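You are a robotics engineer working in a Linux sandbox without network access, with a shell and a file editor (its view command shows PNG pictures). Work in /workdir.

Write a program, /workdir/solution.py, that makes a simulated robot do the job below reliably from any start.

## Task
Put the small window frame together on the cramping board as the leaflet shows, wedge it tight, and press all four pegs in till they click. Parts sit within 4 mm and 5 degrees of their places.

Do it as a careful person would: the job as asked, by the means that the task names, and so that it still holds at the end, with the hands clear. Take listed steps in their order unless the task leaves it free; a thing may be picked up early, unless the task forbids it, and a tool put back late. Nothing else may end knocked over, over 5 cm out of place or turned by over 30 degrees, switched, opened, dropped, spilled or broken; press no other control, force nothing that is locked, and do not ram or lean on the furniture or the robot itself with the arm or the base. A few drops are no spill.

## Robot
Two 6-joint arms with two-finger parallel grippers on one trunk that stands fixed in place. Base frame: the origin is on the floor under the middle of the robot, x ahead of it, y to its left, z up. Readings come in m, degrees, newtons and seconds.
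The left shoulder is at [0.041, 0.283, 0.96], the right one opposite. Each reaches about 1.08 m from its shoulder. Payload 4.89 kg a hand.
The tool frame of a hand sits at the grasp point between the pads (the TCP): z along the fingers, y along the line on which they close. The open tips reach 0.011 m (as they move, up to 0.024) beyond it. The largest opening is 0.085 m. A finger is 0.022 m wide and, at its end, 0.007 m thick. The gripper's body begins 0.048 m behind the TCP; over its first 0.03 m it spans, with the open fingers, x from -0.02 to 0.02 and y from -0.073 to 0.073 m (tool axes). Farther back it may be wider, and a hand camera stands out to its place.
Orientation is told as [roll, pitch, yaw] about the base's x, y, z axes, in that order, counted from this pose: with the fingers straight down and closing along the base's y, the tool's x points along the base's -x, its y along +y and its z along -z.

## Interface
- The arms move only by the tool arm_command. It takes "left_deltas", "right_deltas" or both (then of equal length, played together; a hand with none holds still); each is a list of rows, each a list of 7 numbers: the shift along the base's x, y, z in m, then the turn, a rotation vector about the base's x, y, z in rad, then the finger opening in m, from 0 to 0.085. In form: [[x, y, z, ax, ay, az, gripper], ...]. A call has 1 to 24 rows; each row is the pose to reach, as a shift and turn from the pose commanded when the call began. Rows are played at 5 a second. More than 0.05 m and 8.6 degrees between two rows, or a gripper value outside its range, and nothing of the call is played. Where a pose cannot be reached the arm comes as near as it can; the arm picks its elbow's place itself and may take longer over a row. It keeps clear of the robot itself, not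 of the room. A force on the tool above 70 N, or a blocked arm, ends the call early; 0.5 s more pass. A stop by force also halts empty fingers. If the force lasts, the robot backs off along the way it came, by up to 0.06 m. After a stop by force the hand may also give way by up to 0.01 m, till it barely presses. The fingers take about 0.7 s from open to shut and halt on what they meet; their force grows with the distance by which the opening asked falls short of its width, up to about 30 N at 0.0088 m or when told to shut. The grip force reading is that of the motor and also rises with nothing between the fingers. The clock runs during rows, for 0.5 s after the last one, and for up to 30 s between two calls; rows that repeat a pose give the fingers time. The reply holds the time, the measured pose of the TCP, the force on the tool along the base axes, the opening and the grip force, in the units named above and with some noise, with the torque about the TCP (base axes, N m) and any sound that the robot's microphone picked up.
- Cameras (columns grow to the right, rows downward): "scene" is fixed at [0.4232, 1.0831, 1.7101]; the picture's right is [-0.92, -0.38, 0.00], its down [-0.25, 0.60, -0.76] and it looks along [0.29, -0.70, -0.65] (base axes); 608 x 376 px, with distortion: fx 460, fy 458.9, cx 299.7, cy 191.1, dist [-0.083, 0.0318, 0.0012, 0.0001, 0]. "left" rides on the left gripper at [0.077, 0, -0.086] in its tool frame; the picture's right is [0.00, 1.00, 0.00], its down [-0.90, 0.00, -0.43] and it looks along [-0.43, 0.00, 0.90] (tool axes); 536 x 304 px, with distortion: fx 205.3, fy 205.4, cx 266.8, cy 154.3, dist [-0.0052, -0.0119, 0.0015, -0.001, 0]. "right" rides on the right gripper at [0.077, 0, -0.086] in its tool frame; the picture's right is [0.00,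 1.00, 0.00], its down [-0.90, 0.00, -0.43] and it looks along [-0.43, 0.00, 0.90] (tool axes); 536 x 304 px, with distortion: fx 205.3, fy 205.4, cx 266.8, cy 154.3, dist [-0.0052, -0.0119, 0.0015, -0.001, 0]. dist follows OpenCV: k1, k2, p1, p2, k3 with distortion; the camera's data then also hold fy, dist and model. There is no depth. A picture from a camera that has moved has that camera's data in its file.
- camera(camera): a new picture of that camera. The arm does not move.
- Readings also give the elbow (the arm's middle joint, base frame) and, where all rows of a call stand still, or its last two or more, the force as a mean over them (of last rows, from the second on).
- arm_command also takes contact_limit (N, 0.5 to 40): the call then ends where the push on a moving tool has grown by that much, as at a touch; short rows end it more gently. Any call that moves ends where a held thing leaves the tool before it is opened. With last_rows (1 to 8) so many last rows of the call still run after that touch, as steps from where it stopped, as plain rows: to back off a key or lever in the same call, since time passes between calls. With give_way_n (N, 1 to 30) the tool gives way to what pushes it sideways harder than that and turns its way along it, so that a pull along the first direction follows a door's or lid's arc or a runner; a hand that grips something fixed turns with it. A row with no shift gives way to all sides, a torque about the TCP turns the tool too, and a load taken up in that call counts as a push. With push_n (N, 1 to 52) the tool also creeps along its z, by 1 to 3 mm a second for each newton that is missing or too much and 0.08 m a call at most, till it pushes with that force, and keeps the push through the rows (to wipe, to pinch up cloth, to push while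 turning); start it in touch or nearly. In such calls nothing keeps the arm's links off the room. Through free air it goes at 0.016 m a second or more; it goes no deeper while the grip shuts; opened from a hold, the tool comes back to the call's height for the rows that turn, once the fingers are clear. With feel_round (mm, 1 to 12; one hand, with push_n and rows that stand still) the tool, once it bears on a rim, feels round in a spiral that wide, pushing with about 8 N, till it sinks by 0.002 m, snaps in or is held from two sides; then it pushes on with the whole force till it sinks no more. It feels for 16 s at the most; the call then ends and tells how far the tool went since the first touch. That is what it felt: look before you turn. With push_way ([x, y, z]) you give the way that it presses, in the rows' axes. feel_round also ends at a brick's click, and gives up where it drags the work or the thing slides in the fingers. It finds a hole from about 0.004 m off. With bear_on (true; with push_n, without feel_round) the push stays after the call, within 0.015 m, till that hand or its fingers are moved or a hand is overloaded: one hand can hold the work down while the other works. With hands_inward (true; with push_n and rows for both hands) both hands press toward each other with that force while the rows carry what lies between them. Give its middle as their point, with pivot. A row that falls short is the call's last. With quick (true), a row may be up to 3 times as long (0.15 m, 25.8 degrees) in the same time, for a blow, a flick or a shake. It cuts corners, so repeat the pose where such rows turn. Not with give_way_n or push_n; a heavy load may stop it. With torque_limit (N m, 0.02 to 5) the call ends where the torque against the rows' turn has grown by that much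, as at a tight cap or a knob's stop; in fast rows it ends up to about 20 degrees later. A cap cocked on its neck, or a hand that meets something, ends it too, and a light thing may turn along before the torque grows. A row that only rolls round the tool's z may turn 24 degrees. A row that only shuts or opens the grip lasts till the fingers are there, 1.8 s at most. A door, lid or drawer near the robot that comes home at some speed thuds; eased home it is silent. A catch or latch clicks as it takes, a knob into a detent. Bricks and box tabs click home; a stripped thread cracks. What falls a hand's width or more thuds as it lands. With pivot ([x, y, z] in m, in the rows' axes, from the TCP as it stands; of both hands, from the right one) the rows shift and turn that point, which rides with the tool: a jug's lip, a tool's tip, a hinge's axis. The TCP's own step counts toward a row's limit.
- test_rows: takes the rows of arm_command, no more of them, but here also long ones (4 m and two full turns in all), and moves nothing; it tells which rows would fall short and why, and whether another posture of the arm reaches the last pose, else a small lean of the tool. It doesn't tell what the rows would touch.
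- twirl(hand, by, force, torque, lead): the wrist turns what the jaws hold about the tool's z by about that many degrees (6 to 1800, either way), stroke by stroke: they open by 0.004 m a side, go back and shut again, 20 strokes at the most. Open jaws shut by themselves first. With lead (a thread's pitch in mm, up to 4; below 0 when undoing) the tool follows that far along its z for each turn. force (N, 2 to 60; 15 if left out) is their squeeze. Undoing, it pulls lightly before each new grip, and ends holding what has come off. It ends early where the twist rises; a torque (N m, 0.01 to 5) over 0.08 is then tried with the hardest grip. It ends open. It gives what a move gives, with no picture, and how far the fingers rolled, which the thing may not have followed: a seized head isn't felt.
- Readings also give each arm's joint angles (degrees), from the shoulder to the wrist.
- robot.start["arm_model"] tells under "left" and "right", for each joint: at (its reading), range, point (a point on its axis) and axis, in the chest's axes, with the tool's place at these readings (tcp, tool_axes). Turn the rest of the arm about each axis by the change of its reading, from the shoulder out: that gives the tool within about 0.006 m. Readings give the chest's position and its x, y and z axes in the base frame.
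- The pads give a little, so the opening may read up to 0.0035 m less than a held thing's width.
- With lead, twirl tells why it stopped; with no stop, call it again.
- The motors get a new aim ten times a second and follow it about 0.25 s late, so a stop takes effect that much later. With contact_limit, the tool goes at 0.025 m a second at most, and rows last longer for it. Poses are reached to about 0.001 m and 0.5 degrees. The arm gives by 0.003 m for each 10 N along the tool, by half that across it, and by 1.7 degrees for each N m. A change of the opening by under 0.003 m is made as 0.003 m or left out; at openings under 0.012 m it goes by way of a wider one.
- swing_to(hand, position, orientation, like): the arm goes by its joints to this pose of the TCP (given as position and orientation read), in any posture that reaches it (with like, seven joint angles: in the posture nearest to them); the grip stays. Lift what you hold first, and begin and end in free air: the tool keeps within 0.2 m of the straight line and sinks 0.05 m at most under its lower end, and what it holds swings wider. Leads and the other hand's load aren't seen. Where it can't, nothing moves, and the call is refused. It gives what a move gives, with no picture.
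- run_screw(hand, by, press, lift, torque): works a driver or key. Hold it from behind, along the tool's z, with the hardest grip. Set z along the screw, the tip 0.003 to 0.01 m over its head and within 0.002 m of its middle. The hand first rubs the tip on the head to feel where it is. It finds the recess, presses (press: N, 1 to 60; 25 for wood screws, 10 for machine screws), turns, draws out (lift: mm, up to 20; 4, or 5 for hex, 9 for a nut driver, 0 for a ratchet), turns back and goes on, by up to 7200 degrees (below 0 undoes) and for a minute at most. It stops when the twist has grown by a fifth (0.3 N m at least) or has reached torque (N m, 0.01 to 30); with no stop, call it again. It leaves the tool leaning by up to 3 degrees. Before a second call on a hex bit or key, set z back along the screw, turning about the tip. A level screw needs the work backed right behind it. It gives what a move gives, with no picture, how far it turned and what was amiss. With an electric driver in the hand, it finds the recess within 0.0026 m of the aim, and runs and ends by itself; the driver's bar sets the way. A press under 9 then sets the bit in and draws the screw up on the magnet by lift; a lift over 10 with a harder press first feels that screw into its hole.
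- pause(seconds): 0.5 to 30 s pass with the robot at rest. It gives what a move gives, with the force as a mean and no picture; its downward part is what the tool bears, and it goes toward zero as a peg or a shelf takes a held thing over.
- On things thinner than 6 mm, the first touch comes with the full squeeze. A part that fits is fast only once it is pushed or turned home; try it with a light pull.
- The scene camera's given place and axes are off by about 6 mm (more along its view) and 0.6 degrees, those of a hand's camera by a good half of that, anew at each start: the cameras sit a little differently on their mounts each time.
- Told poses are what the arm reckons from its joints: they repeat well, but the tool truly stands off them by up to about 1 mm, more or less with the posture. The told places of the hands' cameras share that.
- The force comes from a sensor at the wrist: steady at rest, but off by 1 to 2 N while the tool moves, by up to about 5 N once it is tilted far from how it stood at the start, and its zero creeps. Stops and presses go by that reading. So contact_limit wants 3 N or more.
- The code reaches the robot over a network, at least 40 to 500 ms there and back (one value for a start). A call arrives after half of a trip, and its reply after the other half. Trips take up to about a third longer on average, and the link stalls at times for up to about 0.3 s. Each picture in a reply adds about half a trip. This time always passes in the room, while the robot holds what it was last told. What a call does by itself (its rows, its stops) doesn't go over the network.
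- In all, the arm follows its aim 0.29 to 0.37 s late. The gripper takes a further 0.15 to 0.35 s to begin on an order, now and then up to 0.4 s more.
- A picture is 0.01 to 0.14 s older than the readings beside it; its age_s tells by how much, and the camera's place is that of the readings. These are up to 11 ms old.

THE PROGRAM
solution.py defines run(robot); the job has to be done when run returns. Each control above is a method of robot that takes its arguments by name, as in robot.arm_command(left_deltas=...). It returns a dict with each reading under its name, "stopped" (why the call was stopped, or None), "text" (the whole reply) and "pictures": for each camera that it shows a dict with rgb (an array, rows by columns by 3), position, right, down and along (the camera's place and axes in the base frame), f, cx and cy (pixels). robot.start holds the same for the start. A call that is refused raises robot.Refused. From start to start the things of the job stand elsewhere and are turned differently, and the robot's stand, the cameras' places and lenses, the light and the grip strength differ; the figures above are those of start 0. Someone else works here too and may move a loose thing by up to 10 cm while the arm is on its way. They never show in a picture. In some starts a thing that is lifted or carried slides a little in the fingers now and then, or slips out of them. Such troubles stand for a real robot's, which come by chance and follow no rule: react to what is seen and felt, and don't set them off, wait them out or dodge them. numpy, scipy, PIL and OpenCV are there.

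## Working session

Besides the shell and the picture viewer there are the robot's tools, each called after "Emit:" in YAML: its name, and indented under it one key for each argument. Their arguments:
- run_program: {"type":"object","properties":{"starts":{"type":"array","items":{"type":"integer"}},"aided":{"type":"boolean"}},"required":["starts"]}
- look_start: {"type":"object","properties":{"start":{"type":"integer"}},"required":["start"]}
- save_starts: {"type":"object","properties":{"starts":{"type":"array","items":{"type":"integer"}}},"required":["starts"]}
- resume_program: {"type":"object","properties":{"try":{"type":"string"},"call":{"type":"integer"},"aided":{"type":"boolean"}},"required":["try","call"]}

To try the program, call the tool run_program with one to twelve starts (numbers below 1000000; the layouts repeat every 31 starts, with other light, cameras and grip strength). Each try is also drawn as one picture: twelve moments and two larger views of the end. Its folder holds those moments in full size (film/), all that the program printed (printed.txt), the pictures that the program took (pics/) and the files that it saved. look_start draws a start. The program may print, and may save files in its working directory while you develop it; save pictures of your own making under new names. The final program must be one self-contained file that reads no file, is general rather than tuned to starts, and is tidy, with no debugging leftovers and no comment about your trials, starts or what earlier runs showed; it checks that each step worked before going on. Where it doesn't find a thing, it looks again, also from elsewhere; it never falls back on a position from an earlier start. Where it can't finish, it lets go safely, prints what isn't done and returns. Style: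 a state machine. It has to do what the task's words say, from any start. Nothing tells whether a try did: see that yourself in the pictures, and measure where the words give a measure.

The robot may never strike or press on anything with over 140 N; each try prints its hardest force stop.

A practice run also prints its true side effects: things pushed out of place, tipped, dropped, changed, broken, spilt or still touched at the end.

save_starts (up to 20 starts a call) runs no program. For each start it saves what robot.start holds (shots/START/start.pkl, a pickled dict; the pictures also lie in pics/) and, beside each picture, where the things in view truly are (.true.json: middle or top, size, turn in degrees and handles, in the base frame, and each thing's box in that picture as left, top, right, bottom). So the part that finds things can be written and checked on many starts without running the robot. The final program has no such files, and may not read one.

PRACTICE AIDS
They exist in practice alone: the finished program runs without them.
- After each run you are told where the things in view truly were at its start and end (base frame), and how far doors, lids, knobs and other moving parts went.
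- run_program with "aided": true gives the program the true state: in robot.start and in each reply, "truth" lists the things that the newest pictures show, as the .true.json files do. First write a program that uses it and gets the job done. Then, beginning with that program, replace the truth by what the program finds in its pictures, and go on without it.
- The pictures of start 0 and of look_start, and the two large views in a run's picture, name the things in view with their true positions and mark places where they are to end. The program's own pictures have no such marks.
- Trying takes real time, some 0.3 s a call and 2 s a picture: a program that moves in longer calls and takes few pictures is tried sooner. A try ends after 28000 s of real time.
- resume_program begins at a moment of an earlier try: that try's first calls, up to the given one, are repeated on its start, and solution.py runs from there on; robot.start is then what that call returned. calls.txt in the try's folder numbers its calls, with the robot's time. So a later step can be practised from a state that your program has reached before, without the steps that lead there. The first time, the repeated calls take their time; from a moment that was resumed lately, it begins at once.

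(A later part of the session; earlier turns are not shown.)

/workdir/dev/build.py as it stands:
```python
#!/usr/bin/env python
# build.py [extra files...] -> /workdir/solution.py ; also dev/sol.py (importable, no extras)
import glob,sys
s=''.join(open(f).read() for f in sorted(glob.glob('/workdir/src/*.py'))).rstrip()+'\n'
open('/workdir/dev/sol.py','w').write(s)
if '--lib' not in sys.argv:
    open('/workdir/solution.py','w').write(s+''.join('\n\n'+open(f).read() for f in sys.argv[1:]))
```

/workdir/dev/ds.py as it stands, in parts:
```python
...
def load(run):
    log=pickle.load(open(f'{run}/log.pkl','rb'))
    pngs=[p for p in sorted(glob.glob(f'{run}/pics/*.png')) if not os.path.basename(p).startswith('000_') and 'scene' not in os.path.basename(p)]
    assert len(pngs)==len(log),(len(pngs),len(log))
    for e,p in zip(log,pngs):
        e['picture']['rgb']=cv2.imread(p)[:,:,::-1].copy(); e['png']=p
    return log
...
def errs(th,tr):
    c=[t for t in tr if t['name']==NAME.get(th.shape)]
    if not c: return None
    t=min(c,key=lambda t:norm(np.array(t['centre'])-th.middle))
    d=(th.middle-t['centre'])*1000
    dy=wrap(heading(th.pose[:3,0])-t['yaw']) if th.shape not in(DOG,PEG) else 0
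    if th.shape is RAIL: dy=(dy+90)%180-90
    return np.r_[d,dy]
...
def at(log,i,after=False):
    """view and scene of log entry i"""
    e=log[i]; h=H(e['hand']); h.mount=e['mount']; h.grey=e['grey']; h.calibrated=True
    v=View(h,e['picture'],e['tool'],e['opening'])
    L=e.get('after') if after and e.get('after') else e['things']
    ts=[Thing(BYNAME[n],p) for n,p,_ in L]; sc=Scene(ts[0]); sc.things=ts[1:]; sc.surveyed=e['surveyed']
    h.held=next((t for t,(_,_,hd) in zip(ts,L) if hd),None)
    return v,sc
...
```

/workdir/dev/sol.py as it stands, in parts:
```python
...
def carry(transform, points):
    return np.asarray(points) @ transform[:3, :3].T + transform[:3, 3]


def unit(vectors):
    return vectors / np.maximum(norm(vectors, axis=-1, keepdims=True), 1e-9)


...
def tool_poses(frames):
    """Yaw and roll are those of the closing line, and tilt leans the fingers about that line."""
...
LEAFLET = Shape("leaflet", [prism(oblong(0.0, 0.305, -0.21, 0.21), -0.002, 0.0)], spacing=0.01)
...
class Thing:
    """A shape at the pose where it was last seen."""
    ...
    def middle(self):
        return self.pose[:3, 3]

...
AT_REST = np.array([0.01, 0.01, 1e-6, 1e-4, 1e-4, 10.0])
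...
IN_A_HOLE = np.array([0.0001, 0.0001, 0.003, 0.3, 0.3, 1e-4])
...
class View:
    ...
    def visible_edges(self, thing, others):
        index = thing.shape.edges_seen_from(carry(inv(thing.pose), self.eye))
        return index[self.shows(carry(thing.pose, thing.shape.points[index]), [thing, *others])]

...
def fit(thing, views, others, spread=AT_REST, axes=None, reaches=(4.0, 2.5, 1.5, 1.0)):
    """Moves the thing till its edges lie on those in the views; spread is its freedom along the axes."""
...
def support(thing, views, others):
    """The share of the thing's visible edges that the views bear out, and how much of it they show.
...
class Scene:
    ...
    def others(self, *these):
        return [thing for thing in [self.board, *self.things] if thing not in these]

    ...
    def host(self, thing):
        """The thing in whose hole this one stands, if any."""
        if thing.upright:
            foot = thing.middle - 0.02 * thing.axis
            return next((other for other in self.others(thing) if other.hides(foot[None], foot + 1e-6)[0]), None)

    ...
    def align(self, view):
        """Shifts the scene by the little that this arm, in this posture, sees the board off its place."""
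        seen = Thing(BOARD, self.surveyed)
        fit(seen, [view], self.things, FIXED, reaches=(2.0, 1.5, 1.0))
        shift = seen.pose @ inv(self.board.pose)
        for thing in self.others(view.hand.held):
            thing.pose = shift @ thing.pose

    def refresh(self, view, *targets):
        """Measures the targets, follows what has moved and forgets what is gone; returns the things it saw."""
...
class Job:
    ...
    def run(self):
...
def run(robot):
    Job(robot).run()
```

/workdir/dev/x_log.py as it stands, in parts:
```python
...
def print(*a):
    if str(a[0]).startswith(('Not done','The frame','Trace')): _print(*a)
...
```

```bash
cd /workdir && for r in 12 14 17 10 4; do echo "== $r"; wc -l runs/018_start$r/trace.txt; grep -n -E "DROP|TROUBLE|lost|end " runs/018_start$r/trace.txt | cut -c1-190 | head -24; done
```

```text
== 12
213 runs/018_start12/trace.txt
20:[49 126s]   DROP stile [0.006, 0.019, 0.037] bottom 0.783 -> [([0.014, 0.034, 0.015], 107.0, 0)]
21:[49 126s]   TROUBLE the part slipped from the fingers
67:[214 498s]   DROP dog [-0.011, -0.011, 0.08] bottom 0.812 -> [([-0.008, -0.012, 0.03], 101.0, 0)]
68:[214 498s]   TROUBLE the part slipped from the fingers
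79:[243 579s]   DROP dog [-0.077, 0.063, 0.082] bottom 0.814 -> [([-0.062, 0.048, 0.06], 113.0, 20)]
80:[243 579s]   TROUBLE the part slipped from the fingers
129:[400 944s]   DROP peg [0.095, -0.154, 0.076] bottom 0.812 -> [([0.093, -0.176, 0.025], 27.0, 0)]
130:[400 944s]   TROUBLE the part slipped from the fingers
141:[433 1042s]   DROP peg [0.1, -0.096, 0.069] bottom 0.806 -> [([0.093, -0.176, 0.025], 27.0, 0), ([0.101, -0.096, 0.03], 15.0, 0)]
142:[433 1042s]   TROUBLE the part slipped from the fingers
154:[469 1118s]   DROP peg [-0.023, 0.054, 0.076] bottom 0.813 -> [([-0.005, 0.056, 0.02], -90.0, 46), ([0.093, -0.176, 0.025], 27.0, 0)]
155:[469 1118s]   TROUBLE the part slipped from the fingers
162:[498 1247s]   TROUBLE there is no way to get at the peg
166:[502 1260s]   TROUBLE there is no way to get at the peg
170:[506 1272s]   TROUBLE there is no way to get at the peg
174:[510 1284s]   TROUBLE there is no way to get at the peg
178:[514 1297s]   TROUBLE there is no way to get at the peg
182:[518 1309s]   TROUBLE there is no way to get at the peg
186:[522 1321s]   TROUBLE there is no way to get at the peg
190:[526 1333s]   TROUBLE there is no way to get at the peg
194:[530 1346s]   TROUBLE there is no way to get at the peg
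198:[534 1358s]   TROUBLE there is no way to get at the peg
202:[538 1370s]   TROUBLE there is no way to get at the peg
206:[542 1383s]   TROUBLE there is no way to get at the peg
== 14
180 runs/018_start14/trace.txt
57:[190 405s]   DROP dog [-0.135, -0.361, 0.03] bottom 0.762 -> [([-0.138, -0.403, 0.008], -32.0, 0)]
58:[190 405s]   TROUBLE the part slipped from the fingers
74:[235 513s]   TROUBLE the dog did not go into its hole
77:[240 526s]   DROP dog [-0.01, -0.315, 0.032] bottom 0.764 -> [([0.028, -0.307, -0.01], -117.0, 90)]
78:[240 526s]   TROUBLE the part slipped from the fingers
92:[283 682s]   DROP dog [0.012, -0.311, 0.035] bottom 0.785 -> [([-0.056, -0.448, -0.01], 56.0, 90)]
93:[283 682s]   TROUBLE the part slipped from the fingers
126:[385 962s]   DROP wedge [-0.079, 0.254, 0.024] bottom 0.774 -> [([-0.081, 0.278, -0.01], -169.0, 0)]
127:[385 962s]   TROUBLE the part slipped from the fingers
155:[473 1164s]   DROP peg [0.1, -0.094, 0.069] bottom 0.806 -> [([0.107, -0.08, 0.035], -36.0, 90)]
156:[473 1164s]   TROUBLE the part slipped from the fingers
163:[552 1502s]   TROUBLE not to be found: peg
170:[629 1820s]   TROUBLE not to be found: peg
173:[698 2134s]   TROUBLE not to be found: peg
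178:[771 2456s]   TROUBLE not to be found: peg
180:[773 2464s] end [('far stile', [0.1, 0.2, -0.0]), ('left rail', [1.2, 0.5, -0.0]), ('right rail', [-0.3, 1.0, 0.0]), ('near stile', [0.6, 1.2, -0.0]), ('left dog', [-0.1, 0.1, -0.3]), ('
== 17
212 runs/018_start17/trace.txt
20:[49 116s]   DROP stile [0.011, 0.059, 0.043] bottom 0.79 -> [([0.012, 0.073, 0.019], 113.0, 12)]
21:[49 116s]   TROUBLE the part slipped from the fingers
35:[95 226s]   TROUBLE the fingers came down on something
38:[105 240s]   TROUBLE the fingers came down on something
46:[132 285s]   DROP rail [-0.046, -0.129, 0.036] bottom 0.783 -> [([-0.046, -0.135, 0.015], -5.0, 0)]
47:[132 285s]   TROUBLE the part slipped from the fingers
56:[155 336s]   DROP rail [-0.035, -0.019, 0.035] bottom 0.781 -> [([-0.036, -0.023, 0.015], -3.0, 0)]
57:[155 336s]   TROUBLE the part slipped from the fingers
93:[279 574s]   DROP dog [0.062, -0.323, 0.085] bottom 0.817 -> [([0.07, -0.349, 0.032], 122.0, 0)]
94:[279 574s]   TROUBLE the part slipped from the fingers
97:[283 580s]   lost peg [0.933, -0.344, 0.772] (0.12, 0.44) pic 75
114:[374 922s]   TROUBLE not to be found: peg
126:[440 1209s]   DROP dog [-0.075, 0.025, 0.079] bottom 0.811 -> [([-0.311, 0.009, -0.75], -174.0, 90)]
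127:[440 1209s]   TROUBLE the part slipped from the fingers
152:[557 1748s]   TROUBLE not to be found: dog
165:[621 2077s]   TROUBLE the grip on the dog is not right
169:[637 2109s]   TROUBLE the grip on the dog is not right
173:[649 2137s]   TROUBLE the grip on the dog is not right
177:[664 2167s]   TROUBLE the grip on the dog is not right
181:[675 2188s]   TROUBLE the grip on the dog is not right
185:[687 2215s]   TROUBLE the grip on the dog is not right
189:[698 2237s]   TROUBLE the grip on the dog is not right
193:[710 2265s]   TROUBLE the grip on the dog is not right
197:[726 2298s]   TROUBLE the grip on the dog is not right
== 10
151 runs/018_start10/trace.txt
30:[90 196s]   DROP rail [-0.046, -0.066, 0.036] bottom 0.783 -> [([-0.045, -0.079, 0.015], 14.0, 0)]
31:[90 196s]   TROUBLE the part slipped from the fingers
58:[179 360s]   DROP stile [-0.04, 0.247, 0.054] bottom 0.801 -> [([-0.039, 0.254, -0.007], -17.0, 0)]
59:[179 360s]   TROUBLE the part slipped from the fingers
78:[236 494s]   DROP dog [-0.089, 0.067, 0.08] bottom 0.812 -> [([-0.469, 0.087, -0.75], -169.0, 90)]
79:[236 494s]   TROUBLE the part slipped from the fingers
90:[269 596s]   DROP dog [0.076, -0.095, 0.08] bottom 0.812 -> [([-0.469, 0.088, -0.75], -169.0, 90), ([0.084, -0.103, 0.061], 24.0, 7)]
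91:[269 596s]   TROUBLE the part slipped from the fingers
103:[299 709s]   TROUBLE the dog is not under the fingers
108:[310 752s]   TROUBLE the dog is not under the fingers
112:[315 757s]   TROUBLE there is no way to get at the dog
116:[319 769s]   TROUBLE there is no way to get at the dog
120:[323 780s]   TROUBLE there is no way to get at the dog
124:[327 790s]   TROUBLE there is no way to get at the dog
128:[331 801s]   TROUBLE there is no way to get at the dog
132:[335 812s]   TROUBLE there is no way to get at the dog
136:[339 824s]   TROUBLE there is no way to get at the dog
140:[343 835s]   TROUBLE there is no way to get at the dog
144:[347 846s]   TROUBLE there is no way to get at the dog
148:[351 857s]   TROUBLE there is no way to get at the dog
151:[357 873s] end [('far stile', [0.5, -1.4, -0.0]), ('left rail', [0.6, 0.1, -0.0]), ('right rail', [-0.8, 0.1, 0.0]), ('near stile', [-0.2, 0.5, 0.0])] cpu 301
== 4
209 runs/018_start4/trace.txt
28:[84 177s]   TROUBLE the fingers came down on something
30:[89 182s]   lost rail [0.717, -0.23, 0.755] (0.07, 0.82) pic 27
38:[110 230s]   DROP rail [-0.099, -0.245, 0.026] bottom 0.773 -> [([-0.103, -0.272, -0.007], -16.0, 0)]
39:[110 230s]   TROUBLE the part slipped from the fingers
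80:[253 498s]   DROP dog [0.139, -0.277, 0.066] bottom 0.798 -> [([0.199, -0.197, -0.01], -140.0, 90)]
81:[253 498s]   TROUBLE the part slipped from the fingers
90:[276 598s]   DROP dog [0.177, -0.209, 0.056] bottom 0.806 -> [([0.218, -0.222, -0.01], -136.0, 90)]
91:[276 598s]   TROUBLE the part slipped from the fingers
100:[299 705s]   DROP dog [0.004, -0.316, 0.044] bottom 0.794 -> [([-0.005, -0.333, -0.01], -6.0, 90)]
101:[299 705s]   TROUBLE the part slipped from the fingers
129:[385 875s]   DROP wedge [0.228, 0.32, 0.06] bottom 0.809 -> [([0.239, 0.328, -0.01], 94.0, 0)]
130:[385 875s]   TROUBLE the part slipped from the fingers
138:[408 979s]   lost wedge [0.949, 0.346, 0.752] (0.12, 1.0) pic 109
145:[429 1085s]   lost wedge [0.954, 0.343, 0.752] (0.13, 1.0) pic 116
152:[450 1190s]   lost wedge [0.954, 0.338, 0.752] (0.14, 1.0) pic 123
159:[471 1291s]   lost wedge [0.957, 0.335, 0.752] (0.09, 1.0) pic 130
209:[653 1643s] end [('far stile', [-0.2, 0.3, -0.0]), ('left rail', [-0.8, 0.4, -0.0]), ('right rail', [1.1, 0.4, -0.0]), ('near stile', [0.3, 1.0, -0.0]), ('left dog', [-0.1, 0.1, -1.1]), 
```

```bash
cd /workdir && ls dev; cat dev/ds.py; cat dev/t_miss.py; cat dev/hist.py; cat dev/t_drop.py; cat dev/t_route.py | head -30
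```

```text
ba0.py
build.py
cal0.npy
cases.py
cases0.pkl
cases1.pkl
cases2.pkl
col.py
ds.py
ed.py
geo.py
grid.py
head1.py
hist.py
layouts.py
lib0.py
m1.py
m2.py
m3.py
mk_cases.py
mk_dogs.py
mk_resume.py
mock.py
mont.py
sol.py
t_board.py
t_cal.py
t_dog.py
t_drop.py
t_err.py
t_hunt.py
t_lie.py
t_miss.py
t_plan.py
t_red.py
t_route.py
t_score.py
t_slide.py
t_sup.py
t_survey.py
t_wedge.py
tr.py
x_drop.py
x_exp.py
x_log.py
x_state.py
x_survey.py
import pickle,glob,os,sys,time
sys.path.insert(0,'/workdir/dev')
from layouts import *
class H:
    def __init__(s,name): s.name=name; s.mount=np.eye(4); s.calibrated=False; s.grey=0.0; s.held=None; s.side=1 if name=='left' else -1
def load(run):
    log=pickle.load(open(f'{run}/log.pkl','rb'))
    pngs=[p for p in sorted(glob.glob(f'{run}/pics/*.png')) if not os.path.basename(p).startswith('000_') and 'scene' not in os.path.basename(p)]
    assert len(pngs)==len(log),(len(pngs),len(log))
    for e,p in zip(log,pngs):
        e['picture']['rgb']=cv2.imread(p)[:,:,::-1].copy(); e['png']=p
    return log
def views(log):
    hands={n:H(n) for n in('left','right')}
    return hands,[View(hands[e['hand']],e['picture'],e['tool'],e['opening']) for e in log]
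def start_of(run): return int(run.rsplit('start',1)[1])
def draw(view,things,scale=2,others=None):
    im=cv2.resize(np.ascontiguousarray(view.picture['rgb'][:,:,::-1]),None,fx=scale,fy=scale,interpolation=cv2.INTER_CUBIC)
    for t in things:
        idx=view.visible_edges(t,[o for o in (others or things) if o is not t])
        if len(idx):
            for p in view.project(carry(t.pose,t.shape.points[idx])):
                x,y=(p+0.5)*scale-0.5
                cv2.circle(im,(int(round(x)),int(round(y))),0,(0,0,255),-1)
    return im
RUNS=sorted(glob.glob('/workdir/runs/011_*')+glob.glob('/workdir/runs/012_*'))
def prepared(run):
    log=load(run); hands,vs=views(log); n0=len(vs)-14
    b=[b for b in map(board_in,vs[:n0]) if b][0]
    for h,own in(('left',vs[n0:n0+4]),('right',vs[n0+7:n0+11])):
        calibrate(hands[h],own,b,[])
    for v in vs: v.settle()
    sc=Scene(b)
    tr=[]
    for e in log:
        for t in e['truth']:
            if not any(o['name']==t['name'] and np.allclose(o['centre'],t['centre'],atol=.003) for o in tr): tr.append(t)
    return sc,vs[n0:],tr,log[n0:]
NAME={v:k for k,v in SH.items()}
def errs(th,tr):
    c=[t for t in tr if t['name']==NAME.get(th.shape)]
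    if not c: return None
    t=min(c,key=lambda t:norm(np.array(t['centre'])-th.middle))
    d=(th.middle-t['centre'])*1000
    dy=wrap(heading(th.pose[:3,0])-t['yaw']) if th.shape not in(DOG,PEG) else 0
    if th.shape is RAIL: dy=(dy+90)%180-90
    return np.r_[d,dy]
BYNAME={s.name:s for s in (LEAFLET,STILE,RAIL,BLOCK,WEDGE,DOG,PEG,BOARD)}
def crop(v,th,others=(),r=40,scale=4,overlay=True):
    im=draw(v,[th] if overlay else [],scale,list(others) or None); c=v.project(th.middle[None])[0]*scale
    im=cv2.copyMakeBorder(im,*[r*scale]*4,0); x,y=int(c[0])+r*scale,int(c[1])+r*scale
    if not(r*scale<=x<im.shape[1]-r*scale and r*scale<=y<im.shape[0]-r*scale): return None
    return im[y-r*scale:y+r*scale,x-r*scale:x+r*scale]
def sheet(ims,cols,out='/tmp/m.png'):
    ims=[i for i in ims if i is not None]
    while len(ims)%cols: ims.append(ims[0]*0)
    cv2.imwrite(out,np.vstack([np.hstack(ims[i:i+cols]) for i in range(0,len(ims),cols)]))
def at(log,i,after=False):
    """view and scene of log entry i"""
    e=log[i]; h=H(e['hand']); h.mount=e['mount']; h.grey=e['grey']; h.calibrated=True
    v=View(h,e['picture'],e['tool'],e['opening'])
    L=e.get('after') if after and e.get('after') else e['things']
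    ts=[Thing(BYNAME[n],p) for n,p,_ in L]; sc=Scene(ts[0]); sc.things=ts[1:]; sc.surveyed=e['surveyed']
    h.held=next((t for t,(_,_,hd) in zip(ts,L) if hd),None)
    return v,sc
def truths(e,name): return [(t['centre'],t['yaw'],t['tilt']) for t in e['truth'] or [] if name in t['name']]
def zoom(v,things,centre,r=60,scale=3,others=None):
    im=draw(v,things,scale,others); im=cv2.copyMakeBorder(im,*[r*scale]*4,0); x,y=(np.array(centre)*scale).astype(int)+r*scale
    return im[y-r*scale:y+r*scale,x-r*scale:x+r*scale]
from ds import *
for run in [r for r in RUNS if str(start_of(r)) in sys.argv[1:]]:
    sc,vs,tr,log=prepared(run); sc.things.append(leaflet_in(vs,sc.board)); sc.complete(vs)
    for t in tr:
        if t['name'] in SH and not any(norm(o.middle-t['centre'])<.006 for o in sc.things):
            best=None
            for yaw in ([t['yaw']] if SH[t['name']] not in ROUND else range(0,360,15)):
                th=thing(dict(t,yaw=yaw)); fit(th,vs,sc.others()); s=support(th,vs,sc.others())[0]
                if not best or s>best[0]: best=s,th
            th=best[1]
            print(start_of(run),t['name'],np.round(carry(inv(sc.board.pose),th.middle),3),round(best[0],2),round(sc.likeness(th,vs),2),[(i,*np.round(support(th,[v],sc.others()),2).tolist()) for i,v in enumerate(vs) if support(th,[v],sc.others())[1]>0])
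# hist.py run name first last : believed poses of that kind after each picture, with truth
from ds import *
run,name,a,b=sys.argv[1],sys.argv[2],int(sys.argv[3]),int(sys.argv[4])
log=load('/workdir/runs/'+run); ims=[]
for i in range(a,b+1):
    v,sc=at(log,i,True); ts=[t for t in sc.things if name in t.shape.name]
    print(i,log[i]['n'],np.round(tool_poses(v.tool),3).tolist(),[(np.round(t.middle*1000).astype(int).tolist(),round(heading(t.axis),1),np.round(support(t,[v],sc.others(t)),2).tolist()) for t in ts],'T',truths(log[i],name))
    ims.append(draw(v,ts,1,sc.others()))
sheet(ims,2)
# t_drop.py run...: replays the search after each injected/real drop on the first three views
from ds import *
import re
np.set_printoptions(suppress=True,linewidth=200)
def cases(run):
    log=load(run); lines=open(run+'/trace.txt').read().splitlines()
    for i,l in enumerate(lines):
        if 'slipped' in l:
            m=[re.search(r'search .* pic (\d+)',x) for x in lines[i:i+4]]; m=[x for x in m if x]
            if m and int(m[0].group(1))+3<=len(log): yield log,int(m[0].group(1)),lines[i-1]
def scene_for(log,k,n=3):
    vs=[at(log,k+j)[0] for j in range(n)]; sc=at(log,k+n-1,True)[1]
    spot=np.mean([v.eye+.21*v.camera[:3,:3]@unit(np.array([0,-.19,1])) for v in vs],0)
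    tr={str(t['centre']):t for j in range(n) for t in log[k+j]['truth']}
    return vs,sc,np.r_[spot[:2],BOARD_Z],[t for t in tr.values() if t['name'] in SH and not any(norm(o.middle-t['centre'])<.006 for o in sc.things)]
if __name__=='__main__':
  for run in sys.argv[1:]:
    for log,k,line in cases(run):
        vs,sc,spot,lost=scene_for(log,k); miss=[m.name for m in sc.missing()]; t=time.time(); new=sc.complete(vs,spot)
        print(run[-11:],k,miss,f'{time.time()-t:.0f}s','true',[(t['name'],t['centre'],t['yaw'],t['tilt']) for t in lost],'FOUND',[(t.shape.name,np.round(t.middle,3).tolist(),round(heading(t.axis)),round(np.degrees(np.arccos(min(1,abs(t.pose[2,2 if t.shape not in ROUND else 0]))))),t.note) for t in new],flush=True)
from ds import *
def setup(run,i):
    log=load('/workdir/runs/'+run); v,sc=at(log,i,True)
    s=start_of(run); arms=[Arm(Rob(s%31),n) for n in('left','right')]
    for a in arms:
        mine=a.name==log[i]['hand']
        a.tool=v.tool if mine else tool_frames(a.home); a.aim=a.pose=a.unwound(tool_poses(a.tool))
        a.width=a.opening=v.opening if mine else OPEN
        if mine: me=a
    return log,v,sc,arms,me,Planner(sc,arms)
def why(pl,arm,goal,z=None):
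    low = pl.scene.obstacles(arm.held, post=False); load = arm.grasp @ arm.held.shape.boxes if arm.held else None
    oth=[o for o in pl.arms if o is not arm][0]
    goal=arm.unwound(goal)
    for h in (0,.02,.05,.1,.15):
        zz=max(min(arm.aim[2],goal[2]),0 if arm.held else OVER_ALL)+h
        P=path_through([np.r_[p[:2],max(p[2],zz),p[3:]] for p in (arm.aim,goal)],.015,6.)
        po=Posture(arm.side,tool_frames(P))
        print(round(zz,3),'stretch',np.round([po.stretch[0],po.stretch.max(),po.stretch[-1]],3),'twist',np.round([po.twist[0],po.twist.max(),po.twist[-1]]),
          *[(n,np.round(1000*pl.room(arm,P,arm.opening,o,load)[[0,-1]]),round(1000*pl.room(arm,P,arm.opening,o,load).min())) for n,o in (('low',low),('post',pl.scene.post()),('arm',oth.boxes(oth.pose)))])
if __name__=='__main__':
    log,v,sc,arms,me,pl=setup('016_start16',53)
    dog=[d for d in sc.all(DOG) if not d.upright][0]
    hole=sc.board.pose@leaflet_steps()[5].place
    p=pl.transfer(dog,likenesses(DOG,hole)); print(p.arm.name,np.round(p.start,3),np.round(p.end,3),np.round(me.aim,3))
    axis = tool_frames(p.start)[:3, 2]
    lookout = shifted(p.start, -axis * max(0.05, (p.start[2] - OVER_ALL) / axis[2])); why(pl,p.arm,lookout)
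    for run,i,end in (('016_start6',66,[0.701, -0.198, 0.793, 69.965, 10.0, -0.0]),('016_start7',76,[0.707, -0.287, 0.794, -108.036, 25.0, 0.0]),('016_start7',80,[0.707, -0.287, 0.793, -108.005, 25.049, 0.058])):
        log,v,sc,arms,me,pl=setup(run,i); print(run,me.name,np.round(me.aim,3))
        me.held=min(sc.all(WEDGE),key=lambda t:norm(t.middle-me.aim[:3])); me.grasp=inv(me.tool)@me.held.pose; me.aim=shifted(me.aim,.02*UP)
```

```bash
cd /workdir && export OMP_NUM_THREADS=1 && python dev/build.py --lib && cat dev/layouts.py | head -40 && cat > dev/t_refresh.py <<'EOF'
# replays refresh on logged pictures: rows of (run,pic,shape,err_before,err_after,share0,share,shown,elev,dist,onboard)
from ds import *
import pickle
from multiprocessing import Pool
def one(run):
    log=load(run); rows=[]
    for i,e in enumerate(log):
        if not e.get('after') or not e['truth']: continue
        v,sc=at(log,i); sc.align(v)
        for th in sc.things:
            if th.shape is LEAFLET or th is v.hand.held or norm(th.corners-v.eye,axis=1).min()>.33: continue
            oth=sc.others(th); tr=Thing(th.shape,th.pose)
            s0,sh0=support(th,[v],oth)
            if sh0<.12: continue
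            fit(tr,[v],oth,IN_A_HOLE if sc.host(th) else AT_REST,reaches=(3.,2.,1.5,1.))
            s,sh=support(tr,[v],oth)
            a,b=errs(th,e['truth']),errs(tr,e['truth'])
            idx=v.visible_edges(th,oth); P=carry(th.pose,th.shape.points[idx])
            el=unit(v.eye-P)[:,2]
            rows.append(dict(run=run[-11:],pic=i,shape=th.shape.name,a=a,b=b,s0=s0,s=s,sh=sh,el=np.median(el),elmax=el.max(),dist=norm(th.middle-v.eye),up=th.upright,host=bool(sc.host(th)),z=th.middle[2],n=len(idx),tilt=tool_poses(v.tool)[4]))
    return rows
if __name__=='__main__':
    runs=sorted(glob.glob('/workdir/runs/01[678]_*'))
    with Pool(2) as p: R=sum(p.map(one,runs,1),[])
    pickle.dump(R,open('/tmp/refresh.pkl','wb')); print(len(R))
EOF
cd dev && time python t_refresh.py
```

```text
import json,pickle
from sol import *
BY=[.02,.07,-.08,-.03,.02,-.08,-.03,-.13,.02,.07,-.03,.07,-.08,-.13,.07,.02,-.03,.02,-.03,-.08,-.08,-.03,-.03,-.03,-.13,-.03,-.13,.07,-.13,.07,-.13]
def board(s): return frame(0.8528 if s%31 in(13,17,25) else 0.8028,BY[s%31],BOARD_Z)
SH={'frame stile':STILE,'frame rail':RAIL,'cramp wedge':WEDGE,'round dog':DOG,'frame peg':PEG,'peg block':BLOCK}
def thing(t):
    sh=SH[t['name']]
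    if sh in(DOG,PEG): return Thing(sh,frame(*t['centre'],yaw=t['yaw'])@(STANDING if t['tilt']<45 else np.eye(4)))
    return Thing(sh,frame(*t['centre'],yaw=t['yaw']))
def truth(s):
    out=[]
    for c in('scene','left','right'):
        for t in json.load(open(f'/workdir/shots/{s}/pics/000_{c}.true.json'))['things']:
            if t['name'] in SH and not any(o['name']==t['name'] and o['centre']==t['centre'] for o in out): out.append(t)
    return out
def scene(s):
    sc=Scene(Thing(BOARD,board(s))); sc.things=[thing(t) for t in truth(s)]
    if not sc.all(BLOCK) and len(sc.all(PEG))==4:
        p=sc.all(PEG); m=np.mean([q.middle for q in p],0); y=[t['yaw'] for t in truth(s) if t['name']=='frame peg'][0]-90
        sc.things.append(Thing(BLOCK,frame(m[0],m[1],0.752,yaw=y)@frame(0,0.024)))
    sc.things.append(Thing(LEAFLET,sc.on_board(0.26,0,-0.022)@LEANING))
    return sc
class Rob:
    def __init__(s,n): s.start=pickle.load(open(f'/workdir/shots/{n}/start.pkl','rb'))
9769
real	2m5.598s
user	3m38.022s
sys	0m5.497s
```

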